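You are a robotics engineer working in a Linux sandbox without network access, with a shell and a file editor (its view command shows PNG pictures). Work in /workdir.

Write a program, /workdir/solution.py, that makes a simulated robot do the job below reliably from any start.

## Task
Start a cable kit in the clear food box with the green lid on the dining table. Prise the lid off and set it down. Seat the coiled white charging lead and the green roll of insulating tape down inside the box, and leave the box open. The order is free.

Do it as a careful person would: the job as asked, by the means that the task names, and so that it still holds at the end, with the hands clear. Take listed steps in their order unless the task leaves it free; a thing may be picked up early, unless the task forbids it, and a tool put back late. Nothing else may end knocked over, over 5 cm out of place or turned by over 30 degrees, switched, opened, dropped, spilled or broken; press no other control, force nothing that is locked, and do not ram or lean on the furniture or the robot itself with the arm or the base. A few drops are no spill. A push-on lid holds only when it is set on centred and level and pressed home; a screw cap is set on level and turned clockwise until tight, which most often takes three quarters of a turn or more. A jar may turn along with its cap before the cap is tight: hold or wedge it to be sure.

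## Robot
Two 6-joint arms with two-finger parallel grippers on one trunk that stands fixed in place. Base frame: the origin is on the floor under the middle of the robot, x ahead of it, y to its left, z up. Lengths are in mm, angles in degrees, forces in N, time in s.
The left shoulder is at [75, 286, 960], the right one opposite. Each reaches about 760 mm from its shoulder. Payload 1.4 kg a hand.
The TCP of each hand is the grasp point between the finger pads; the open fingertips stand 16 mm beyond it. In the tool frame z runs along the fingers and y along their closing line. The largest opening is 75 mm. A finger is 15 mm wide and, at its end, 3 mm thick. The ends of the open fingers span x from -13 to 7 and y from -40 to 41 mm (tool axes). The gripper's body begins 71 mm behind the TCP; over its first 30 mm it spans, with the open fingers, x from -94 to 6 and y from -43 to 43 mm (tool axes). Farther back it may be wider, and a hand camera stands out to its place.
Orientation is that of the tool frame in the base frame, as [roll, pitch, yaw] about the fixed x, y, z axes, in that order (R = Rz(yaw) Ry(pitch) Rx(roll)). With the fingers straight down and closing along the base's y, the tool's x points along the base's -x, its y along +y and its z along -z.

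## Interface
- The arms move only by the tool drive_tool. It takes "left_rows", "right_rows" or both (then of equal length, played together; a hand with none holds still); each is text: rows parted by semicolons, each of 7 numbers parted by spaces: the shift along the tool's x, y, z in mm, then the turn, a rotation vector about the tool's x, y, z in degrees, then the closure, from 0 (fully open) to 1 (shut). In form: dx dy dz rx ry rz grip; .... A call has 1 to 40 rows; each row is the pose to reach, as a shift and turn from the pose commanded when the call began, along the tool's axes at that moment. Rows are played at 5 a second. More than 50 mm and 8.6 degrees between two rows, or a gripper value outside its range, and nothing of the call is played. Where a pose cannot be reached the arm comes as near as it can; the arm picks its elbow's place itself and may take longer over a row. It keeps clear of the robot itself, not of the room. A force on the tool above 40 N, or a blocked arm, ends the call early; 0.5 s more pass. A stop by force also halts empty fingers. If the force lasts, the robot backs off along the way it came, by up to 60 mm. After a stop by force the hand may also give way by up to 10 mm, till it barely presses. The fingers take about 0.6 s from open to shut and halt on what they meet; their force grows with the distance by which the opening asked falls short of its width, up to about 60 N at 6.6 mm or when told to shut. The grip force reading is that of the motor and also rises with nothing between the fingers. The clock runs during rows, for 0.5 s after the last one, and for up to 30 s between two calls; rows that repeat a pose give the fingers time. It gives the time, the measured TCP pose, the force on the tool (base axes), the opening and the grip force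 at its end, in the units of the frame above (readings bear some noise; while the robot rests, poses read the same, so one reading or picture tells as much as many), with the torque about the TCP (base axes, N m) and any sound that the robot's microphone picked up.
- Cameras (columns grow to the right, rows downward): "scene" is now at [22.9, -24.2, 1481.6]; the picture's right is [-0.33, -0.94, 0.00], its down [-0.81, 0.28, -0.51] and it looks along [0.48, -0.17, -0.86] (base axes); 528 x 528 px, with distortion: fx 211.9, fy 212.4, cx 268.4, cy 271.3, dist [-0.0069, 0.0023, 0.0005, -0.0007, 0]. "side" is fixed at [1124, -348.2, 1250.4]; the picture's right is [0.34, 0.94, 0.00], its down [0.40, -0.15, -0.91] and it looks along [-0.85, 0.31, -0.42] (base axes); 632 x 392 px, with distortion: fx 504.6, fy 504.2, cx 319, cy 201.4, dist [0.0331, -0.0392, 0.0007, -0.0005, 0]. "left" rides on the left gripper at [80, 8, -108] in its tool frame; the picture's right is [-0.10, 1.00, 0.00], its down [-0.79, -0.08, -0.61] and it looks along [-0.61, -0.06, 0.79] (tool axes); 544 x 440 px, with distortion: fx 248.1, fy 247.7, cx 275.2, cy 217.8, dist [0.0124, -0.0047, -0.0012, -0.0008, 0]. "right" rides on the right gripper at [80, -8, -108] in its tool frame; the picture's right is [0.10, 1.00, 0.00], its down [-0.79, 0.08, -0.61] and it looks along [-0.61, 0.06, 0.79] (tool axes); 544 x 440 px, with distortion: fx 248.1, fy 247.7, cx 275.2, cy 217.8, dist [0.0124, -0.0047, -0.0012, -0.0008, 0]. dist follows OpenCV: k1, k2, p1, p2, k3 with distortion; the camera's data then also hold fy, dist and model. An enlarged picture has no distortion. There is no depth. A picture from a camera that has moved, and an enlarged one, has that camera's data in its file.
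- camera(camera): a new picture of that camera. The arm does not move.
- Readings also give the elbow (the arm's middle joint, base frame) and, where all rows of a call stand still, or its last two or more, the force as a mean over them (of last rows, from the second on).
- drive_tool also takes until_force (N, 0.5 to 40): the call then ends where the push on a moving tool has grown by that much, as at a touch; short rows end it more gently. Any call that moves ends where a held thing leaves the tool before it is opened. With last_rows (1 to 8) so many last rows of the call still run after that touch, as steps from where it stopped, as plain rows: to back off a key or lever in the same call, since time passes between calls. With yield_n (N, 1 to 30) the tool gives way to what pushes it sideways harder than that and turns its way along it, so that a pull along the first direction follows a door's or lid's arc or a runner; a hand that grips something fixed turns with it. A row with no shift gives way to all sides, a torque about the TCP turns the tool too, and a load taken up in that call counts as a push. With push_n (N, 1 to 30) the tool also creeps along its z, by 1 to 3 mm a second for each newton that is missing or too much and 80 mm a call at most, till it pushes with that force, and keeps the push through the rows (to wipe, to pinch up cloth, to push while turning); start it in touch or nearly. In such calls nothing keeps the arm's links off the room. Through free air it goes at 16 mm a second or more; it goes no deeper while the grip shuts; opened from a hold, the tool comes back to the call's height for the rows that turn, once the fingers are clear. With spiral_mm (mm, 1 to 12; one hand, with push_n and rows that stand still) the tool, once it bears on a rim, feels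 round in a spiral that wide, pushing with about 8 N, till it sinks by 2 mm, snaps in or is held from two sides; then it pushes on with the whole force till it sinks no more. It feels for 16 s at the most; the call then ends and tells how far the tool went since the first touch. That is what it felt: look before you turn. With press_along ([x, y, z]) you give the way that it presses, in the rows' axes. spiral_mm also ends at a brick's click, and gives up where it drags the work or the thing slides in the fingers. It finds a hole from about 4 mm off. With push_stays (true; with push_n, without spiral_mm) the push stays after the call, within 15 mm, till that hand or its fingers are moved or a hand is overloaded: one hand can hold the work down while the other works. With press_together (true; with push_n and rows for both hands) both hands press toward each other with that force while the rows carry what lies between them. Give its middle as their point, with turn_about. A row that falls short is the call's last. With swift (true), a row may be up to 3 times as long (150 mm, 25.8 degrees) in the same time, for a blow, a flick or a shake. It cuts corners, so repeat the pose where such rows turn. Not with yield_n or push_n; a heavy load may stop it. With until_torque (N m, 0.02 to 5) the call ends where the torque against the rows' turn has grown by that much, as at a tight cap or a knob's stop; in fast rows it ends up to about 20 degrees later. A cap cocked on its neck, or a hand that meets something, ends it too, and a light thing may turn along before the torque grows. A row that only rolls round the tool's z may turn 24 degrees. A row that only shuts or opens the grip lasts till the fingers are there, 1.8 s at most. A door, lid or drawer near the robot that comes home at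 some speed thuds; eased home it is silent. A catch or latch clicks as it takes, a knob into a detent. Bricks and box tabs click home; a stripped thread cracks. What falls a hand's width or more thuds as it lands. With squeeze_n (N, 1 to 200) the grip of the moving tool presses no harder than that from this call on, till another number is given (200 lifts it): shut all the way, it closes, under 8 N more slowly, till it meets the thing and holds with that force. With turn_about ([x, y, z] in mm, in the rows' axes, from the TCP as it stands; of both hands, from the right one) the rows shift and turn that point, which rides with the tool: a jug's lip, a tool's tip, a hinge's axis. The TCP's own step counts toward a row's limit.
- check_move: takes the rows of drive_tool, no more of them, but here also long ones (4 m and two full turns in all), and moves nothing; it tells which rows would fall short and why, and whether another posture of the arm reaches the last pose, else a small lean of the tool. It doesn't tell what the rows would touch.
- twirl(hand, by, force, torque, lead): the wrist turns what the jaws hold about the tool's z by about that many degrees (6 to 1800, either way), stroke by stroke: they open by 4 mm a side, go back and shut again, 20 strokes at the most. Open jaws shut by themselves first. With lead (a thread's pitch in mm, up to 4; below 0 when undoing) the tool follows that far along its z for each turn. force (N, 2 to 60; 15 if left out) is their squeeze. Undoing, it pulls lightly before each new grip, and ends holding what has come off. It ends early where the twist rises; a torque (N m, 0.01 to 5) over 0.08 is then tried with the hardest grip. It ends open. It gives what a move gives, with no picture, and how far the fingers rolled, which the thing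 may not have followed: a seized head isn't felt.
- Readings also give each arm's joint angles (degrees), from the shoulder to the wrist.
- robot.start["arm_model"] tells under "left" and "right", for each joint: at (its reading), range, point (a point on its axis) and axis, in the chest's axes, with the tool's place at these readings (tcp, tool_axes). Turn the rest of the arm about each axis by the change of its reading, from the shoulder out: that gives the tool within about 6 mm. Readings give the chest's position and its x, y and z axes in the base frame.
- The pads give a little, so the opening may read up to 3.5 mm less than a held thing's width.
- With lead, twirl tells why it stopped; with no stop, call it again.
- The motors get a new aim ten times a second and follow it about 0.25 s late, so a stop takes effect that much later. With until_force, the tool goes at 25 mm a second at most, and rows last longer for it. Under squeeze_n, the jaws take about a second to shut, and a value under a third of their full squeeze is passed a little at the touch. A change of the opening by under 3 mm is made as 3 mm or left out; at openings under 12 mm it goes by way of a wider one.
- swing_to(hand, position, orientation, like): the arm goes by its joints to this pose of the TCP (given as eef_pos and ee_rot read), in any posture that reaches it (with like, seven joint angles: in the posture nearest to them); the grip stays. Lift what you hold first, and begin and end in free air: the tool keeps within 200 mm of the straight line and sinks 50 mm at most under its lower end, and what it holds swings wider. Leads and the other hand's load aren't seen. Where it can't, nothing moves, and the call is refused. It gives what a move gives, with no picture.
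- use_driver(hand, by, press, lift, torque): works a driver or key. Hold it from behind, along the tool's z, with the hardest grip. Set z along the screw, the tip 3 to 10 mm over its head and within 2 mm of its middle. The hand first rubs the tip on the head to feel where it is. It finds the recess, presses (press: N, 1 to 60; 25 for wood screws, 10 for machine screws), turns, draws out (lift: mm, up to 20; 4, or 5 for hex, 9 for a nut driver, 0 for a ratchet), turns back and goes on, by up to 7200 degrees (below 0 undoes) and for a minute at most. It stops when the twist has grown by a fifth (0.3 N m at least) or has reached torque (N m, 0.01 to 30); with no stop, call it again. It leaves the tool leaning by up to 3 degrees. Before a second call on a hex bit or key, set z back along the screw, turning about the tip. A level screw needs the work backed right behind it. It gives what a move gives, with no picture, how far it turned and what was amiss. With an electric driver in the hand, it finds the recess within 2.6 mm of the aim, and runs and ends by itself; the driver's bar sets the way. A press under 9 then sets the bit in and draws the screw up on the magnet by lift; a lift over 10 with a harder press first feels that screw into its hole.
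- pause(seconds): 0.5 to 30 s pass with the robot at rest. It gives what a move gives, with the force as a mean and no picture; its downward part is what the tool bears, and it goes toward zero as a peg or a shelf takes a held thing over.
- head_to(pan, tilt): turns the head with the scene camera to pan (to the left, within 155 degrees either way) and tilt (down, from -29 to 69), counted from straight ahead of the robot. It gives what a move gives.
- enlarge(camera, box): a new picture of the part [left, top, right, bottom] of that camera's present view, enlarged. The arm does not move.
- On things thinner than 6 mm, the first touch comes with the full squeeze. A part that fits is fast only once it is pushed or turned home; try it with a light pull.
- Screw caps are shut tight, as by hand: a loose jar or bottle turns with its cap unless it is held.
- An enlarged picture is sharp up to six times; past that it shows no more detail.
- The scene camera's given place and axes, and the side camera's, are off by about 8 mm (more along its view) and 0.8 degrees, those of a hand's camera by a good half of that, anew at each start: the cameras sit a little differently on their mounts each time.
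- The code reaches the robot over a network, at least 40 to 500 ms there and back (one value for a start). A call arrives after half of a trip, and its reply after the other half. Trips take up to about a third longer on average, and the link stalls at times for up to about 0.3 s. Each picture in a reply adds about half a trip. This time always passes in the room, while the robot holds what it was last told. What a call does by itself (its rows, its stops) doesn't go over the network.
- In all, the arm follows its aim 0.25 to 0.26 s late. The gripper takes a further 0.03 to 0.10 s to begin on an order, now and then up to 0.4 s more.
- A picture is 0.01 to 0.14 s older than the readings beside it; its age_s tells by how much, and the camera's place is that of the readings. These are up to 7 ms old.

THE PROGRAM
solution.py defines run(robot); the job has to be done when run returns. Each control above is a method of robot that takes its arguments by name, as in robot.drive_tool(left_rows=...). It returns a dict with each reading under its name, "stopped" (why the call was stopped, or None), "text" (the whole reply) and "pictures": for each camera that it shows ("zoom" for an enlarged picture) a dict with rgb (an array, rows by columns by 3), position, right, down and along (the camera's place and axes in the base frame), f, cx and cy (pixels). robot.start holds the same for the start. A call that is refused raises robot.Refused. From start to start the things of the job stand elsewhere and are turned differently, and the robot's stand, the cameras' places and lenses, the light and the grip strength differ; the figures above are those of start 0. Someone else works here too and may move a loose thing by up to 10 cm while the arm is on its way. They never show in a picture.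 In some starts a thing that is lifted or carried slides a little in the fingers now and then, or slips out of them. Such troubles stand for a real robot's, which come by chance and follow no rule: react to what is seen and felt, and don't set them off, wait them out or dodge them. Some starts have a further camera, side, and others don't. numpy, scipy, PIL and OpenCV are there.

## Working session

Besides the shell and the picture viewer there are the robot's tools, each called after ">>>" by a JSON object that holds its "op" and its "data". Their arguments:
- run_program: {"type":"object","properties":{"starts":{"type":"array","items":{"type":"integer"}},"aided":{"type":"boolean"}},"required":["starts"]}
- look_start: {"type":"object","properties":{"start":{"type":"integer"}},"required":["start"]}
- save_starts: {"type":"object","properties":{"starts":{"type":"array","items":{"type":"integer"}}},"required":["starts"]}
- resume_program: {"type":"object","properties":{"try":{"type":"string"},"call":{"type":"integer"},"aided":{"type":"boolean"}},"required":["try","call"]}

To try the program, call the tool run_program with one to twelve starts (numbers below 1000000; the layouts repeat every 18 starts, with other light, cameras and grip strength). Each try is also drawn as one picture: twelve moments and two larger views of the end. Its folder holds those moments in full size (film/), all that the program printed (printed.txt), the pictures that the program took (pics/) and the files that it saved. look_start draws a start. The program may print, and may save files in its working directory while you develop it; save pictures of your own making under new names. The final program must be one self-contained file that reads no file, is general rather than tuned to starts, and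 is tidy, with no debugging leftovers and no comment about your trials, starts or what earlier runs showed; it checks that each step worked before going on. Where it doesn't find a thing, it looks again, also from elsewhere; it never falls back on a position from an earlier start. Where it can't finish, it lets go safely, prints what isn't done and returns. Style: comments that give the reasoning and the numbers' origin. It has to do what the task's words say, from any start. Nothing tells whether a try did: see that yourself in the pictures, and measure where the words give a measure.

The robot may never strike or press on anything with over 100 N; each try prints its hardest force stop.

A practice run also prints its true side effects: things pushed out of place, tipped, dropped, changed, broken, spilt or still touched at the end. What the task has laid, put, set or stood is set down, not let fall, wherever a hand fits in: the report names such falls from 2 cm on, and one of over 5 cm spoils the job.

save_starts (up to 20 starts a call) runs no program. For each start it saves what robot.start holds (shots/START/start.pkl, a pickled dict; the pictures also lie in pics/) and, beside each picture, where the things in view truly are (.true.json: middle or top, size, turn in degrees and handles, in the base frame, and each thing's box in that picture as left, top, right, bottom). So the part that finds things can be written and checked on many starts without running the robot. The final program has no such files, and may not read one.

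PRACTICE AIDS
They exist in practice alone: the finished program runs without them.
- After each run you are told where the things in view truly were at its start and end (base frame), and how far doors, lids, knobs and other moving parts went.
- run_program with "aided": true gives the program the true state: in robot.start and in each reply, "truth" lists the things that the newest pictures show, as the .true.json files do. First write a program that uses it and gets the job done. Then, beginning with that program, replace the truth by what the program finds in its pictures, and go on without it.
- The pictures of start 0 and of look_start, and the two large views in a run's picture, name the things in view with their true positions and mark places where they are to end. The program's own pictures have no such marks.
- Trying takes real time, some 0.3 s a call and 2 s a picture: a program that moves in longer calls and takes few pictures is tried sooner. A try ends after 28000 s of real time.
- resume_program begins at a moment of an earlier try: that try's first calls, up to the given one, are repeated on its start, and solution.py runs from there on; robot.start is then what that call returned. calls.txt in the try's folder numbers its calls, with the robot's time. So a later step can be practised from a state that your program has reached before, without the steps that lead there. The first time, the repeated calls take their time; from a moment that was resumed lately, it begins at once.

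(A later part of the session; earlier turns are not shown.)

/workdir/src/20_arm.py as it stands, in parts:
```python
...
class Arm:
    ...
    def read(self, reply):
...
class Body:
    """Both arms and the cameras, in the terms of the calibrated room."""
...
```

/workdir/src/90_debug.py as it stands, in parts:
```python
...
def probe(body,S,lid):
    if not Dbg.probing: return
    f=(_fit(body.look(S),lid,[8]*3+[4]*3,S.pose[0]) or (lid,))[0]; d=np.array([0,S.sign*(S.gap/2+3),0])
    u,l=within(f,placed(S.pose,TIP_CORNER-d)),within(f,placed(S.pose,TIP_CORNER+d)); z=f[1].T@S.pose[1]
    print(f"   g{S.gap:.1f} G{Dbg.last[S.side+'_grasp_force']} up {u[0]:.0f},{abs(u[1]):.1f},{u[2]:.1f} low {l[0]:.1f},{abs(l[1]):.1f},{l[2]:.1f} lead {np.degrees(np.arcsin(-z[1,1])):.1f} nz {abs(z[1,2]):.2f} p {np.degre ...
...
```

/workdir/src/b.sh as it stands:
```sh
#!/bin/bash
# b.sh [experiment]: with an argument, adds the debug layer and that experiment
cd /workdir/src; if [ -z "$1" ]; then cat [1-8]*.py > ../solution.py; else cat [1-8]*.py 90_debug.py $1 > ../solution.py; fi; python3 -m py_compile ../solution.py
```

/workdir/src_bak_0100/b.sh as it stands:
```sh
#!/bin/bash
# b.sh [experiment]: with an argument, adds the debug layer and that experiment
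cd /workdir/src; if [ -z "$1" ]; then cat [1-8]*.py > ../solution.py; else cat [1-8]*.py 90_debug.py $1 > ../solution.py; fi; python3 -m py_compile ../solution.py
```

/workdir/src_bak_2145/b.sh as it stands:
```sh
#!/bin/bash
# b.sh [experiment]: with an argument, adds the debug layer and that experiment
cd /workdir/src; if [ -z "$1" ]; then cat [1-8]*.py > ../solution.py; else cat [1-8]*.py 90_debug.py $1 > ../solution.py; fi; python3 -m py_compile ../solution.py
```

View /tmp/t.png

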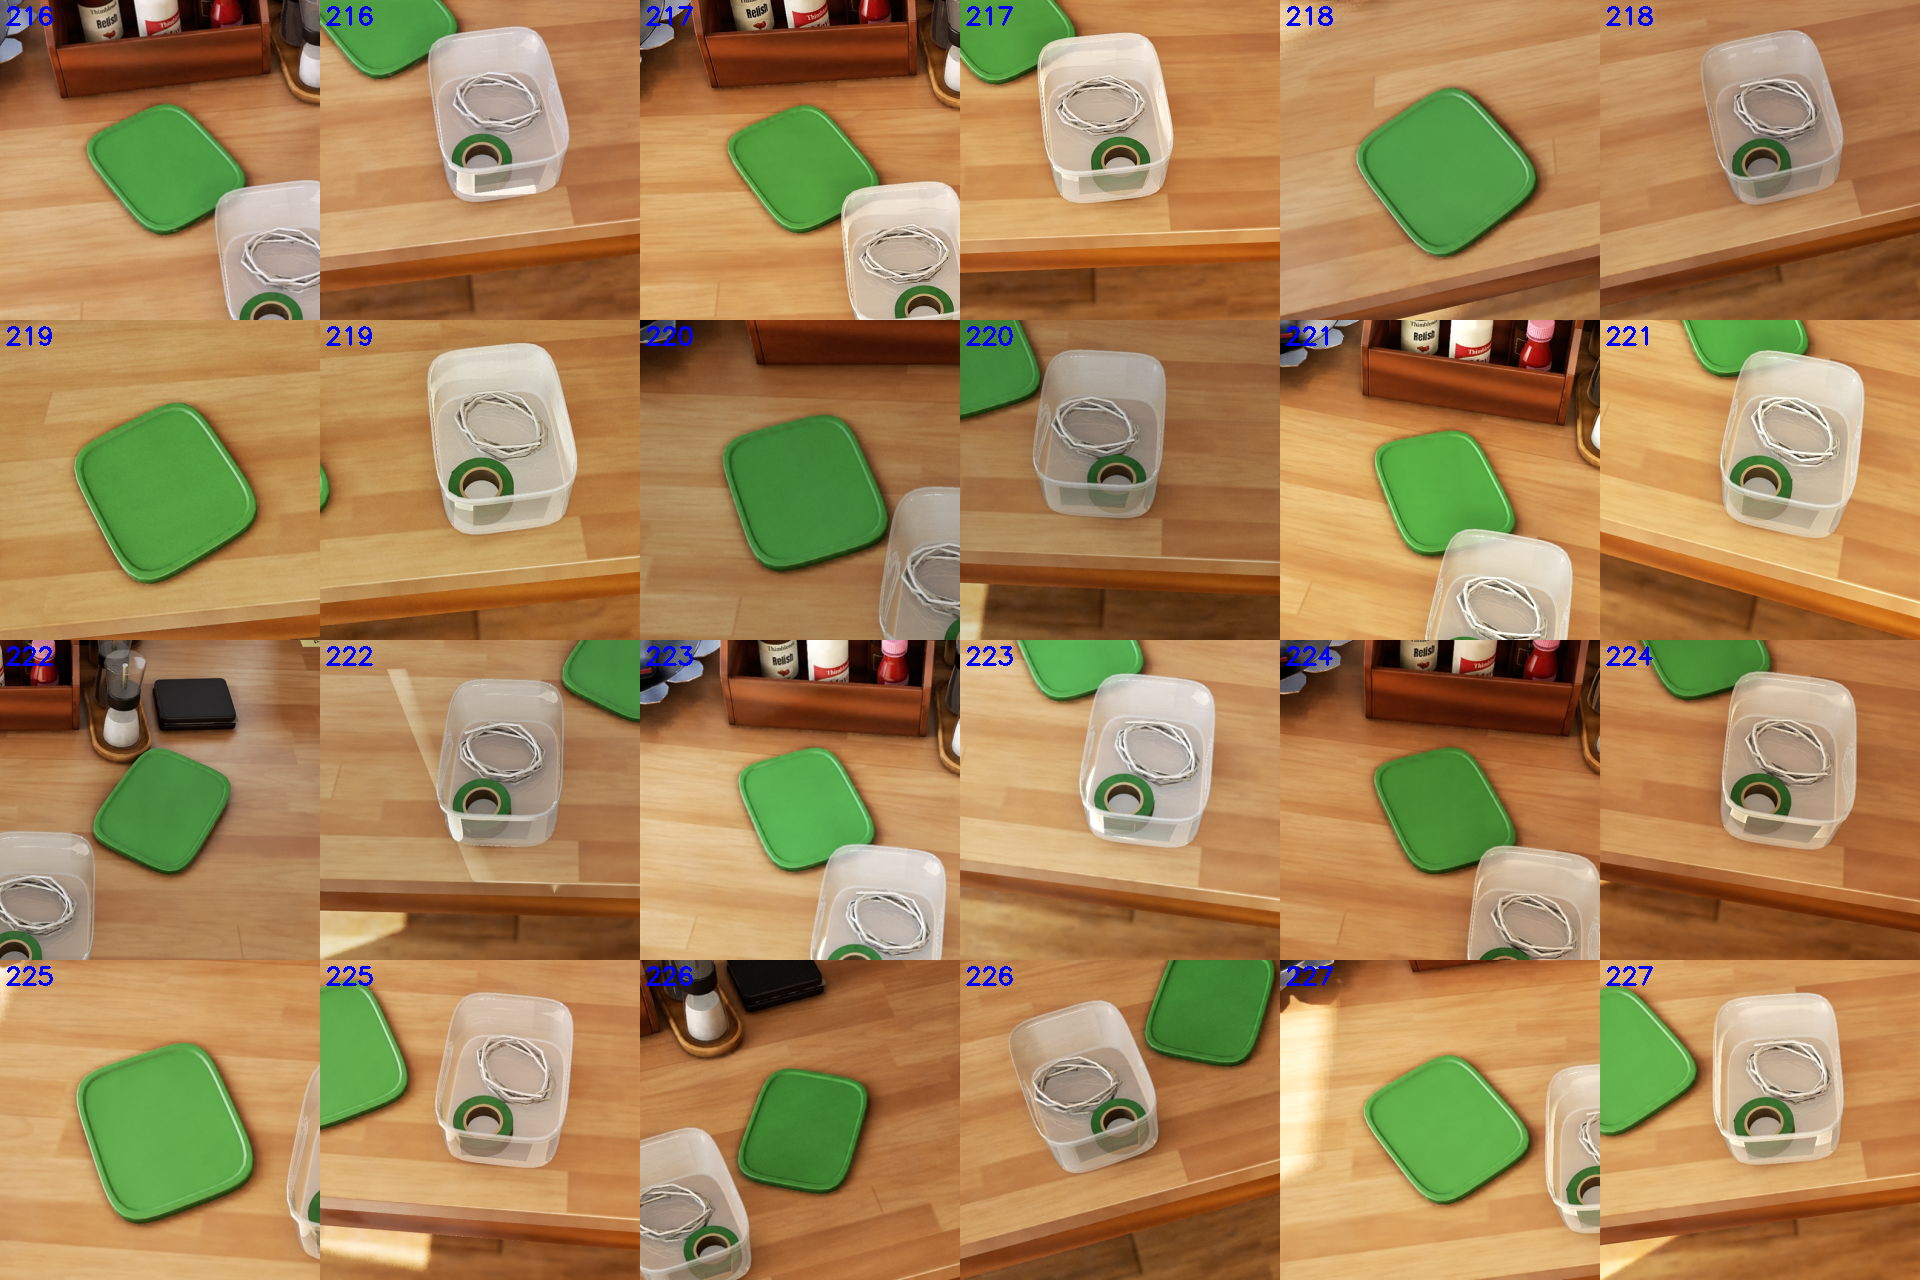

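```bash
cd /workdir; cat dev/sh.py; python3 dev/sh.py 088_start221 31 117; sed -n 40,128p src/50_prise.py
```

```text
import cv2,numpy as np,glob,sys
r,a,b=sys.argv[1],int(sys.argv[2]),int(sys.argv[3])
skip=set(sys.argv[4].split(',')) if len(sys.argv)>4 else set()
ps=sorted(glob.glob(f'/workdir/runs/{r}/pics/*.png'),key=lambda p:int(p.split('/')[-1].split('_')[0]))
ims=[];prev=['','']
for p in ps:
    n,k=p.split('/')[-1][:-4].split('_'); two=prev; prev=[prev[1],k]
    if not a<=int(n)<=b or n in skip: continue
    if k=='zoom' and two[1]=='zoom': continue
    im=cv2.imread(p)
    if k=='scene':
        g=((im[...,1].astype(int)-im[...,[0,2]].max(2))>30); ys,xs=np.nonzero(g[150:400,130:400]); cx,cy=int(np.median(xs))+130,int(np.median(ys))+150
        im=im[cy-70:cy+70,cx-84:cx+84]
    im=cv2.resize(im,(384,320),interpolation=cv2.INTER_CUBIC if k=='scene' else cv2.INTER_AREA); cv2.putText(im,n+k,(5,24),0,0.8,(255,0,0),2); ims.append(im)
while len(ims)%5: ims.append(ims[0]*0)
cv2.imwrite('/tmp/t.png',np.vstack([np.hstack(ims[i:i+5]) for i in range(0,len(ims),5)]))
    along_wall = unit(np.cross(z, across))
    along_wall *= -np.sign(along_wall[2])
    lean = np.arcsin(np.sin(np.radians(LEAD)) / length(across))
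    down = along_wall * np.cos(lean) + unit(across) * np.sin(lean)
    return np.c_[np.cross(down * sign, z), down * sign, z]


def spreader_pose(arm, lid, slant, out=0, up=0):
    """The pose that has the upper fingertip at the wall, 2 mm under the skirt."""
    axes = spreader_axes(arm.sign, *slant)
    tip = np.array([0, arm.sign * (out - SKIRT), up - LID_THICK - 2])
    return chain(edge_frame(lid, arm.sign, PLACE),
                 (tip - axes @ (TIP_CORNER - [0, arm.sign * (SPREAD_GAP / 2 + 3), 0]), axes))


def backer_pose(arm, lid, out=0, up=0):
    """The pose that has both open fingers on the lid's edge, the outer one facing the spreader."""
    frame, a, b = facing(lid)
    axes = aim(-90 * arm.sign, BACKING_PITCH)
    edge = np.array([33 - 0.6 * a, arm.sign * (b + out), up - 3])
    return chain(frame, (edge - axes @ BACKING_POINT, axes))


def lid_from_hand(body, arm, lid):
    """The lid's pose as one hand sees it nearby, which takes out what calibration leaves over."""
    fit = fit_lid(body.look(arm), lid, [4] * 3 + [1.5] * 3, arm.pose[0])
    if fit is None or length(fit[0][0] - lid[0]) > 20:
        raise Trouble("the lid is not where it was seen")
    return fit[0]


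def spreading_ways(body, lid):
    """The hands, places and slants that are in reach, each with the points that the hand sweeps."""
    ways = {}
    for arm, slant in itertools.product(body.arms, SLANTS):
        poses = [spreader_pose(arm, lid, slant, out) for out in (0, 12, 25)]
        backer = body.other(arm)
        if arm.reaches(poses[0]) and backer.reaches(backer_pose(backer, lid)):
            ways[arm, slant] = np.concatenate([placed(pose, hand_points(arm, 26)) for pose in poses])
    return ways


def prise(body, lid, spreader, slant):
    """One go at the lid. True if the seal was heard to pop."""
    backer = body.other(spreader)
    seen = lid

    def stand(out, up=0):
        return {spreader: spreader_pose(spreader, seen, slant, out, up),
                backer: backer_pose(backer, lid, out, up)}

    spreader.gap_command, backer.gap_command = SPREAD_GAP, 66
    body.go(stand(50, 70), 40)
    for out, up in ((25, 25), (12, 0)):
        seen = lid_from_hand(body, spreader, seen)
        body.go(stand(out, up), 15, exact=True)
    seen = lid_from_hand(body, spreader, seen)
    body.go(stand(2), 5, exact=True)
    touch, trim = stand(-1), {spreader: 0, backer: 0}
    inward = facing(lid)[0][1][:, 1] * -spreader.sign
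    lower_tip = TIP_CORNER + [0, spreader.sign * (SPREAD_GAP / 2 + 3), 0]

    def clamp(push):
        # The spreader pushes square to the wall, which leans by 6 degrees. The backer bears higher
        # up, and leans down a little to keep the box from tipping.
        pushes = (spreader, inward + UP / 10, lower_tip), (backer, -inward - UP / 5, BACKING_POINT)
        body.ease({arm: arm.pressing(touch[arm], way * push, point) + trim[arm]
                   for arm, way, point in pushes})

    body.sounds = ""
    try:
        for force, gap in PRISING:
            spreader.gap_command = gap
            clamp(force)
            if "pop" in body.sounds:
                break
            if gap == SPREAD_GAP:  # all but the give along the push is made up for
                for arm, (p, R) in touch.items():
                    give = inward * ((arm.pose[0] - p) @ inward)
                    trim[arm] = trim[arm] + arm.angles((p + give, R)) - arm.q
    finally:
        if "pop" in body.sounds:  # lets the lid down on the rim again
            spreader.gap_command = SPREAD_GAP
        body.ease({arm: arm.angles(pose) for arm, pose in stand(0, 2).items()}, rows=8)
        body.go(stand(20, 4), 6)
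        body.go(stand(45, 50), 20)
    return "pop" in body.sounds
```

View /tmp/t.png

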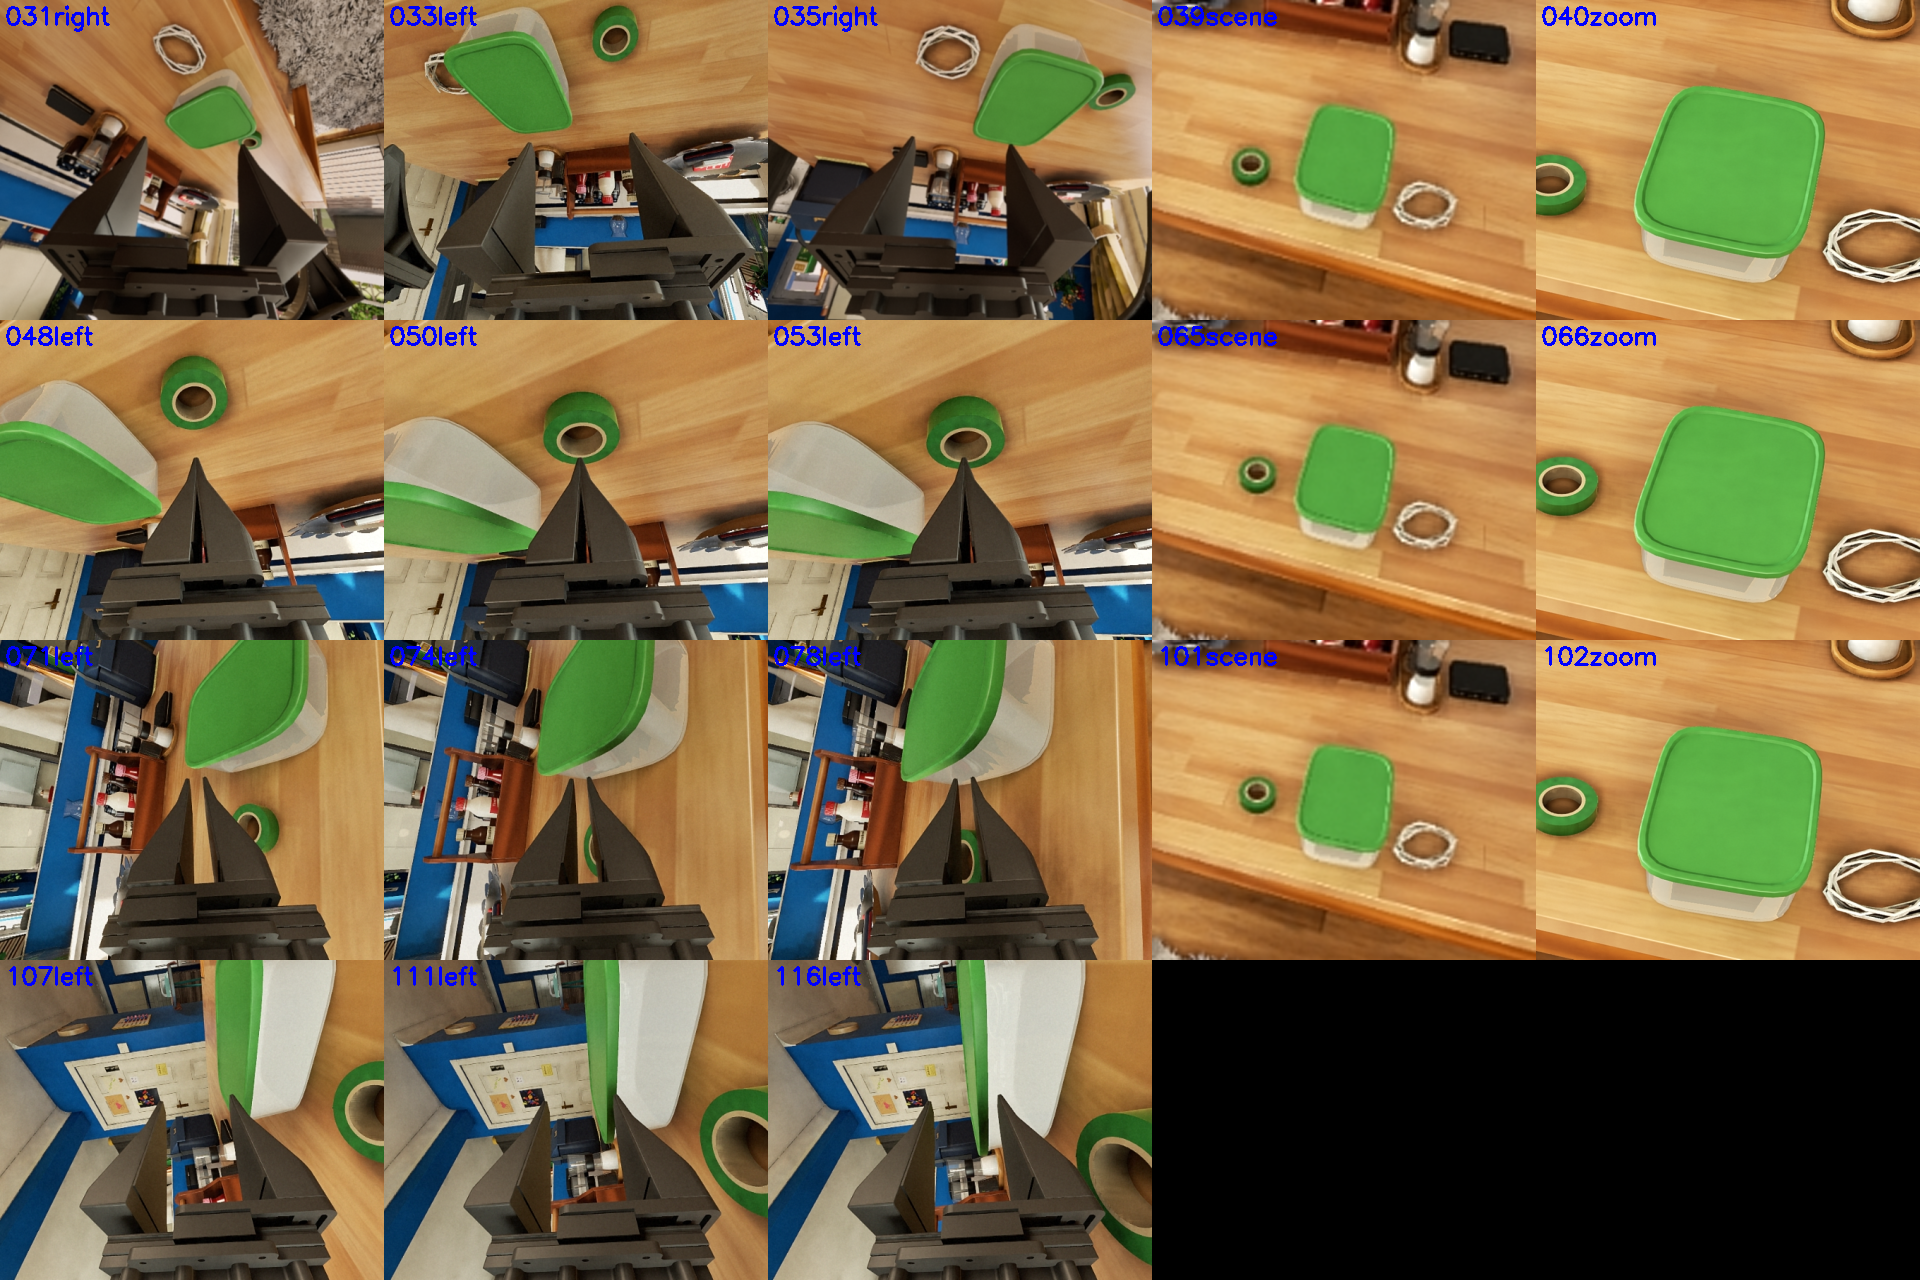

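```bash
cd /workdir; python3 dev/sh.py 088_start221 118 260; cp /tmp/t.png /tmp/t1.png; python3 dev/sh.py 088_start225 36 175; cp /tmp/t.png /tmp/t2.png;  python3 dev/sh.py 088_start227 36 175; cp /tmp/t.png /tmp/t3.png; for s in 225 227; do cat runs/088_start$s/calls.txt | tr '\n' ';' | sed 's/ s drive_tool//g' | cut -c380-2300; echo; done
```

```text
;30 34.6;31 34.7 s camera;32 34.8 s enlarge;33 37.5 s enlarge;34 38.5 s enlarge;35 43.5;36 43.5 s camera;37 45.9;38 47.1;39 48.3;40 48.4 s camera;41 50.1;42 51.3;43 51.4 s camera;44 53.0;45 54.2;46 55.4;47 56.6;48 57.8;49 59.0;50 60.1;51 61.3;52 62.7;53 63.9;54 65.1;55 66.3;56 67.7;57 68.9;58 70.0;59 71.3;60 72.7;61 73.8;62 75.0;63 76.3;64 77.5;65 79.9;66 81.5;67 83.3;68 85.1;69 89.8;70 89.8 s camera;71 90.0 s enlarge;72 90.2 s enlarge;73 91.1 s enlarge;74 96.0;75 96.1 s camera;76 98.3;77 99.5;78 99.6 s camera;79 101.4;80 102.6;81 103.8;82 103.8 s camera;83 105.5;84 106.7;85 107.8;86 109.0;87 110.2;88 111.5;89 112.7;90 113.8;91 115.2;92 116.4;93 117.6;94 118.8;95 120.2;96 121.3;97 122.5;98 123.8;99 125.1;100 126.3;101 127.5;102 128.7;103 130.1;104 132.5;105 134.1;106 135.8;107 137.7;108 142.3;109 142.4 s camera;110 142.6 s enlarge;111 142.8 s enlarge;112 143.9 s enlarge;113 149.1;114 149.1 s camera;115 151.4;116 152.6;117 152.6 s camera;118 154.4;119 155.6;120 156.8;121 156.9 s camera;122 158.5;123 159.7;124 160.9;125 162.1;126 163.2;127 164.5;128 165.6;129 166.8;130 168.2;131 169.7;132 170.8;133 172.0;134 173.2;135 174.4;136 176.8;137 178.4;138 180.2;139 182.1;140 187.0;141 187.0 s camera;142 187.2 s enlarge;143 188.6 s enlarge;144 189.7 s enlarge;145 194.2;146 194.2 s camera;147 196.3;148 197.5;149 197.5 s camera;150 199.3;151 200.5;152 200.6 s camera;153 202.5;154 203.7;155 204.9;156 206.5;157 208.6;158 208.6 s camera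;159 209.1 s camera;160 213.2;161 215.2;162 215.3 s camera;163 217.7;164 218.9;165 220.3;166 221.5;167 222.7;168 224.1;169 225.7;170 227.9;171 231.5;172 231.7 s camera;173 231.8 s enlarge;174 233.4 s enlarge;175 234.1 s enlarge;176 235.2 s enlarge;177 239.9;178 241.7;179 241.8 s camera;180 243.6;181 243.7 s camera;182 244.9;183 245.0 s camera;184 246.4;185 247.6;186 249.5;187 250.9;188 252.3;189 252.3 s camera;190 254.7;191 258.3;192 258.4 s camera;193 258.7 s enlarge;194 

;30 33.5;31 33.5 s camera;32 33.7 s enlarge;33 36.2 s enlarge;34 37.0 s enlarge;35 41.3;36 42.9;37 44.1;38 44.1 s camera;39 45.9;40 47.0;41 47.1 s camera;42 48.2;43 48.2 s camera;44 50.2;45 53.2;46 54.3;47 56.1;48 57.2;49 59.4;50 61.0;51 63.2;52 63.2 s camera;53 63.3 s enlarge;54 63.6 s enlarge;55 64.3 s enlarge;56 69.3;57 69.3 s camera;58 71.5;59 72.7;60 72.7 s camera;61 74.5;62 75.7;63 75.7 s camera;64 77.3;65 78.4;66 79.6;67 80.7;68 81.9;69 83.1;70 84.2;71 85.4;72 86.8;73 87.9;74 89.1;75 90.2;76 91.4;77 92.5;78 93.7;79 94.9;80 96.2;81 97.4;82 98.6;83 99.7;84 100.9;85 103.3;86 104.8;87 106.6;88 108.4;89 113.1;90 113.1 s camera;91 113.2 s enlarge;92 113.5 s enlarge;93 114.5 s enlarge;94 119.3;95 120.8;96 122.0;97 122.0 s camera;98 123.9;99 125.0;100 125.1 s camera;101 126.3;102 126.4 s camera;103 127.8;104 129.0;105 130.7;106 131.9;107 133.2;108 135.8;109 136.8;110 137.9;111 139.7;112 141.5;113 142.6;114 145.0;115 146.6;116 148.9;117 149.0 s camera;118 149.1 s enlarge;119 149.4 s enlarge;120 150.3 s enlarge;121 155.2;122 155.3 s camera;123 157.4;124 158.6;125 159.7;126 159.8 s camera;127 161.6;128 162.7;129 162.8 s camera;130 164.4;131 165.5;132 166.7;133 167.9;134 169.0;135 170.2;136 171.3;137 172.5;138 173.7;139 174.8;140 176.0;141 177.2;142 178.5;143 180.9;144 182.5;145 184.2;146 186.0;147 190.7;148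 190.7 s camera;149 190.8 s enlarge;150 192.2 s enlarge;151 193.2 s enlarge;152 197.6;153 197.6 s camera;154 199.8;155 200.9;156 202.1;157 202.1 s camera;158 204.0;159 205.1;160 205.2 s camera;161 207.1;162 208.2;163 209.4;164 210.9;165 213.6;166 213.7 s camera;167 214.1 s camera;168 217.8;169 219.8;170 219.9 s camera;171 222.3;172 223.4;173 224.6;174 225.8;175 226.9;176 228.5;177 229.7;178 231.8;179 235.5;180 235.5 s camera;181 235.7 s enlarge;182 237.1 s enlarge;183 237.8 s enlarge;184 238.8 s enlarge;185 243.0;186 244.7;187 245.9;188 245.9 s camera;189 247.8;190 247.8 s camera;191 249.1;
```

View /tmp/t1.png

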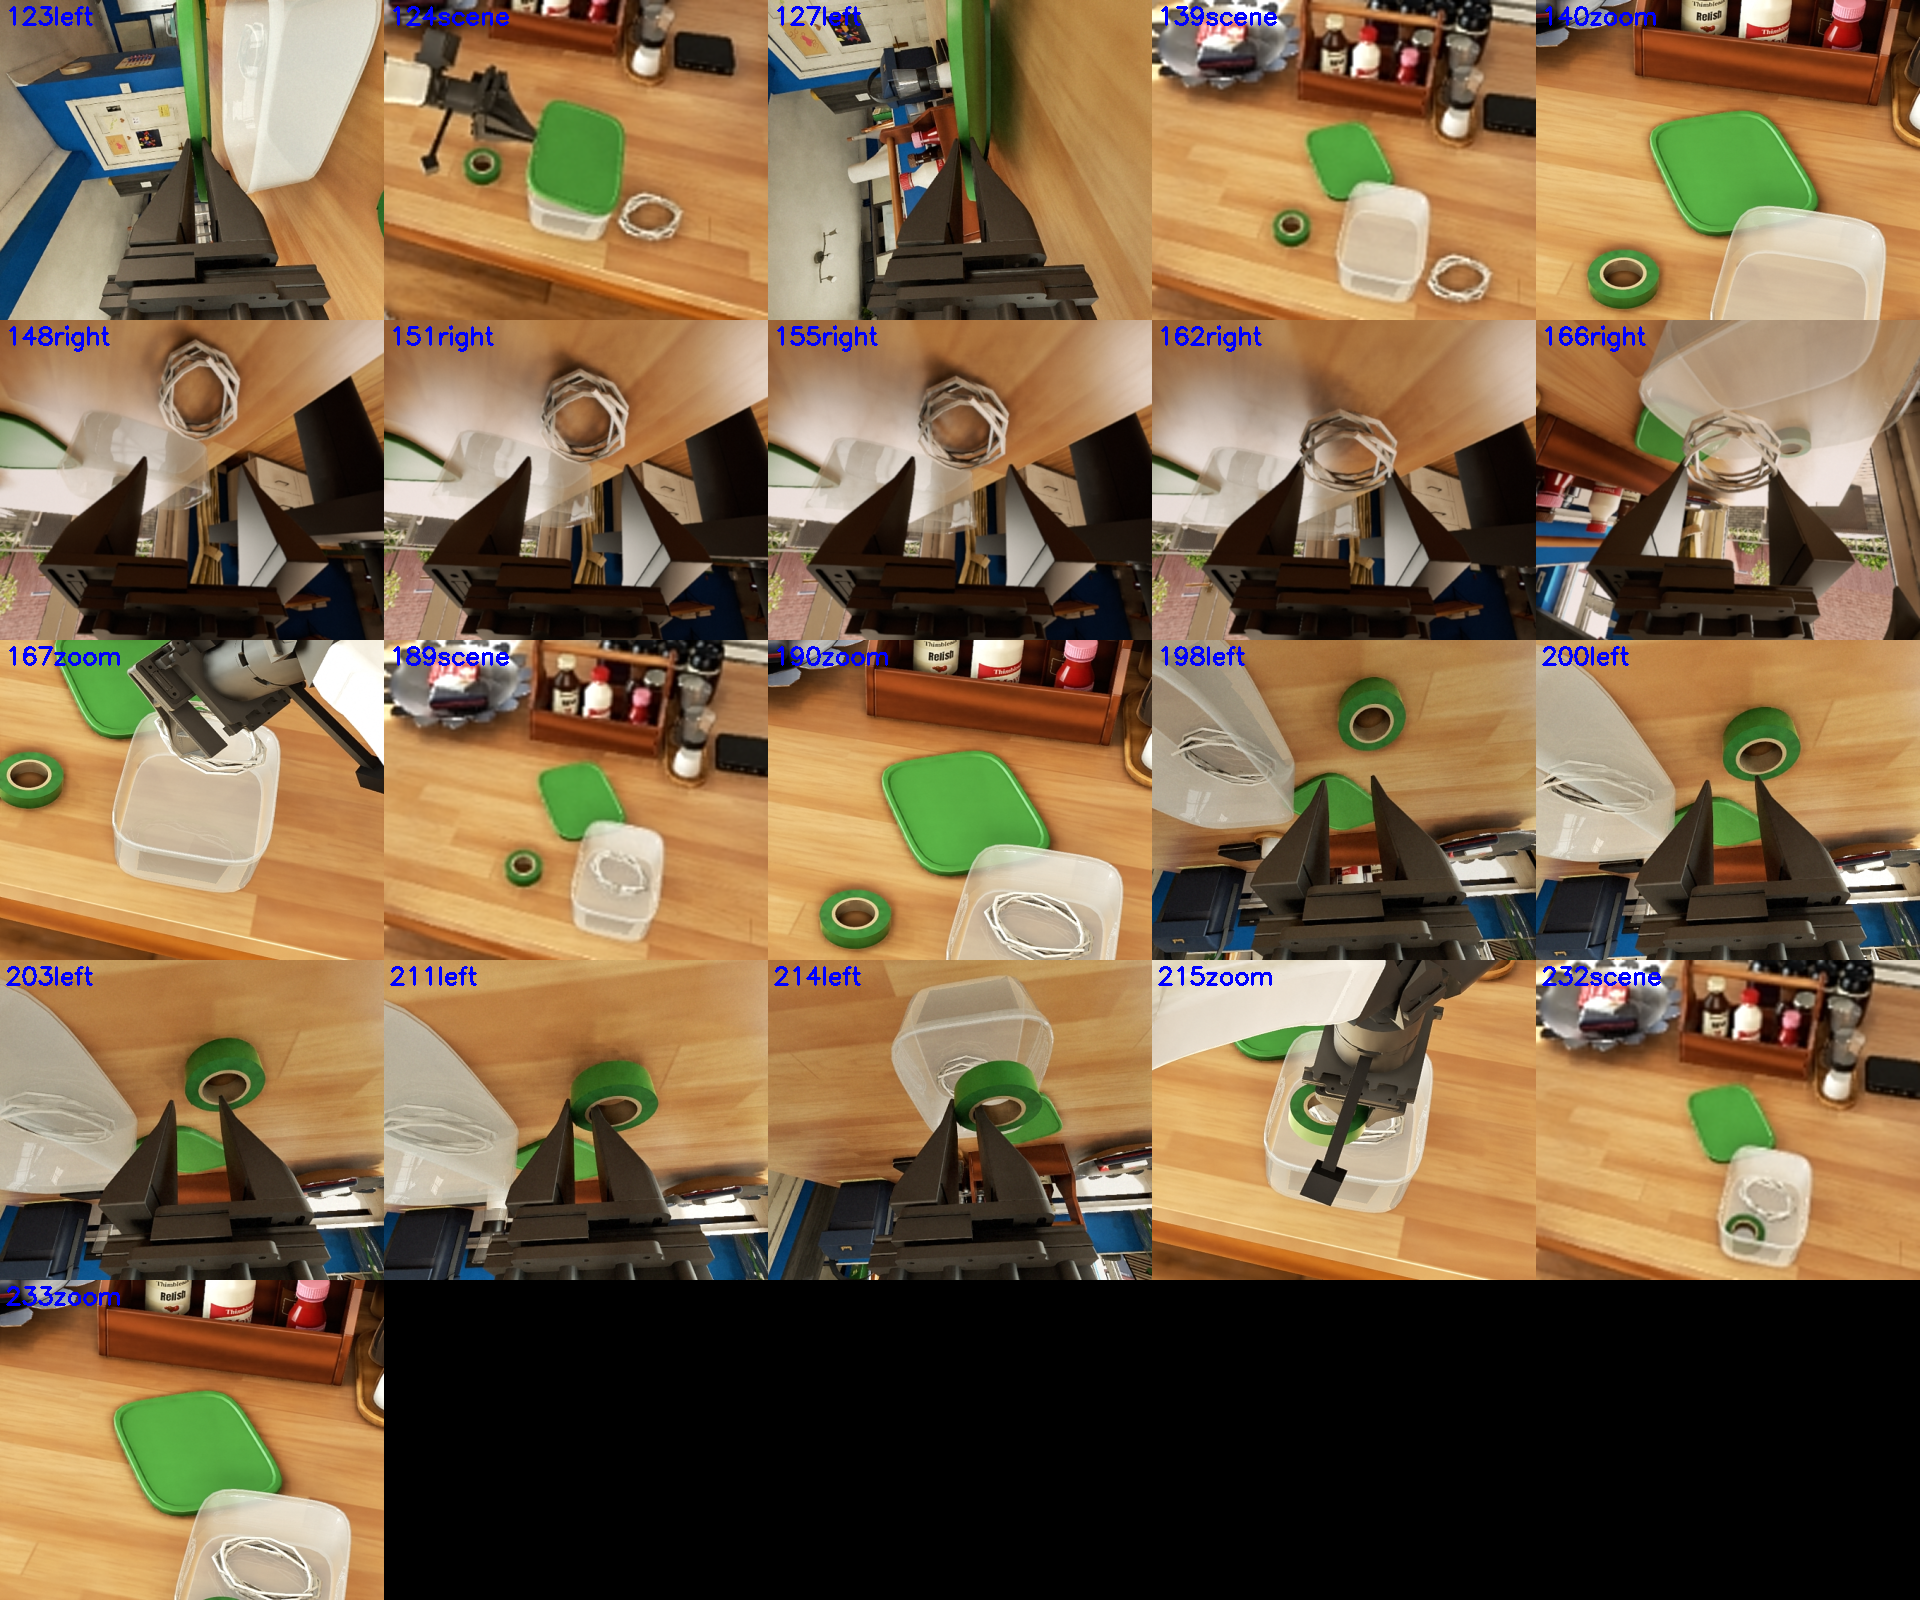

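View /tmp/t2.png

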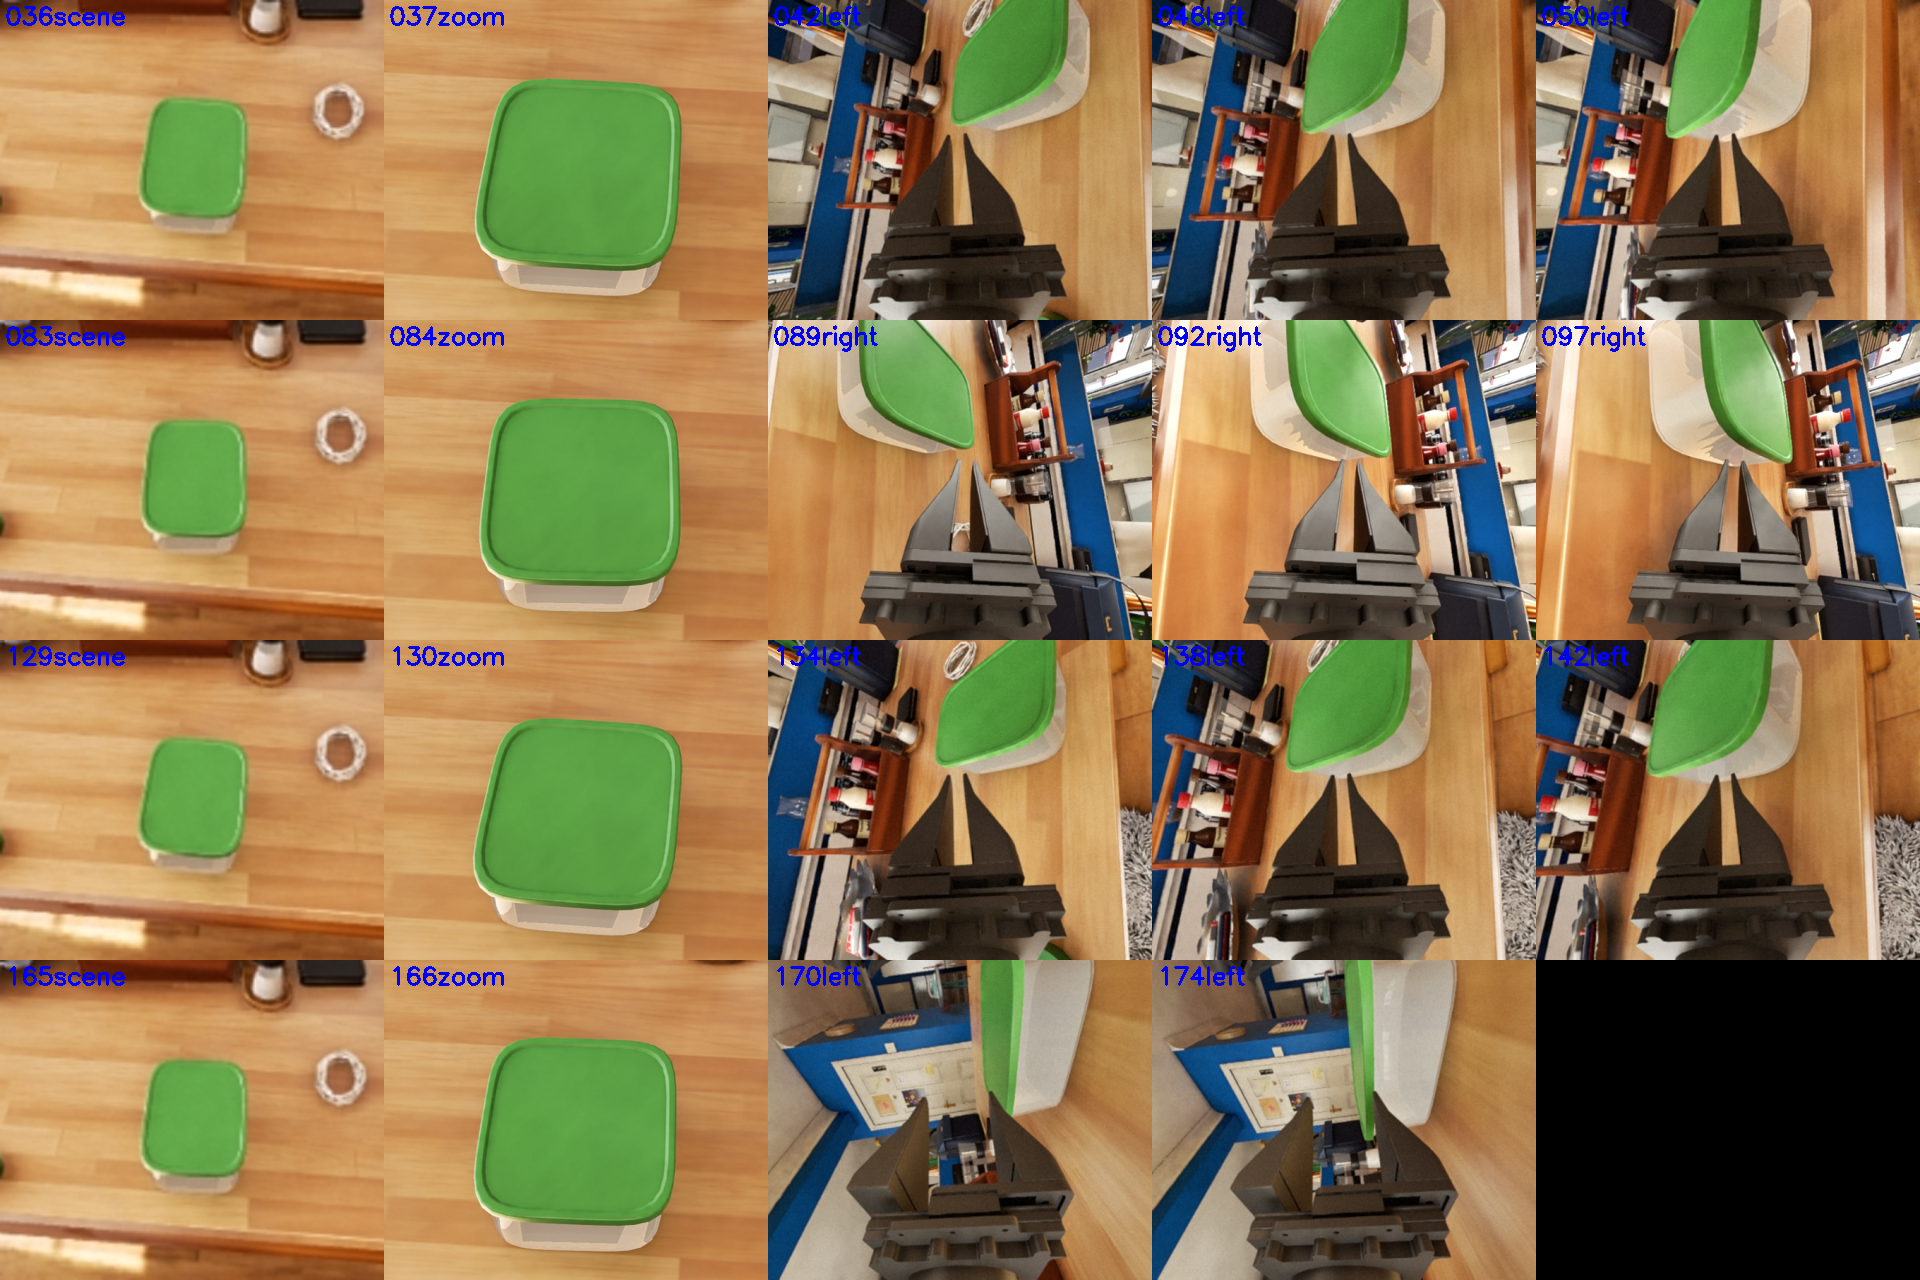

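```bash
cd /workdir; grep -c "seal has not given" runs/07[6-9]_*/printed.txt runs/088_*/printed.txt | grep -v ":0"; grep -l "probe" src/x*.py; cat src/x33.py; cat src/x40.py | head -30
```

```text
runs/076_start108/printed.txt:1
runs/076_start109/printed.txt:1
runs/079_start48213/printed.txt:1
runs/079_start902117/printed.txt:1
runs/088_start225/printed.txt:2
runs/088_start227/printed.txt:1
RES=('074_start5',165)
_fe=fit_edges
def fit_edges(view,kind,guess,spread,reach=10):
    p,s=_fe(view,kind,guess,spread,reach); Dbg.fits.append((view.n,kind.name,guess,p,s)); return p,s
Dbg.fits=[]
def run(robot):
    body=begin(robot,RES); Dbg.verbose=None
    st=pickle.load(open(f'/workdir/runs/{RES[0]}/scenes.pkl','rb'))[0][RES[1]]
    sc=Scene(body,st['poses']['lid']); sc.poses={k:st['poses'][k.name] for k in (LID_KIND,BOX,COIL,TAPE)}; sc.sealed=sc.covered=False; sc.nearest=st['nearest']
    try:
        for pitch in (60,52,60,60,52):
            try: pick(sc,body.right,COIL,113,pitch,0); print(pitch,body.right.gap,tr())
            except Trouble as e: print(e)
            let_go(body,body.right,75); stand_back(body,[body.right]); sc.whole=body.look(); sc.poses[COIL]=sc.search(COIL)
    finally: finish(); pickle.dump(({},Dbg.fits),open('scenes.pkl','wb'))
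exec(open('/workdir/src/x20.py').read())
_t=take_lid_off
class Done(Exception): pass
def take_lid_off(scene,arm,*a):
    Dbg.verbose=True
    try: return _t(scene,arm,*a)
    finally: Dbg.verbose=None
_g=Body.grip
def grip(self,gaps,squeeze=200):
    arm=list(gaps)[0]
    if Dbg.verbose and gaps[arm]==0: self.look(arm,[170,120,380,290]); print('   pre',rel(arm))
    _g(self,gaps,squeeze)
    if Dbg.verbose and gaps[arm]==0: self.look(arm,[170,120,380,290]); print('   post',rel(arm),arm.gap)
def rel(arm):
    l,b=thing('lid'),thing('food box'); L=lying(*l['centre'],l['yaw']); B=lying(*b['centre'],b['yaw'])
    tips=placed(arm.pose,[[0,arm.gap/2,16],[0,-arm.gap/2,16]])
    return f"lid {l['centre']} t{l['tilt']} box {b['centre']} t{b['tilt']} tips {within(L,tips).round(1).tolist()}"
Body.grip=grip
def work_on_item(*a): raise Done
_r2=run
def run(robot):
    try: _r2(robot)
    except Done: pass
MOST_STEPS=5
```

```bash
cd /workdir/src; cat > x45.py <<'E'
exec(open('/workdir/src/x20.py').read())
class Done(Exception): pass
def work_on_lid(*a): raise Done
_e=Body.ease
def ease(self,commands,rows=2):
    _e(self,commands,rows)
    f=sys._getframe(1)
    if f.f_code.co_name=='clamp':
        L=f.f_back.f_locals
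        if L['gap']!=10 or L['force'] in (4,12,19): print(f"  F{L['force']}/{L['gap']}",end=''); probe(self,L['spreader'],L['seen'])
Body.ease=ease
_r2=run
def run(robot):
    try: _r2(robot)
    except Done: pass
MOST_STEPS=4
E
./b.sh x45.py
```

```text
(no output)
```

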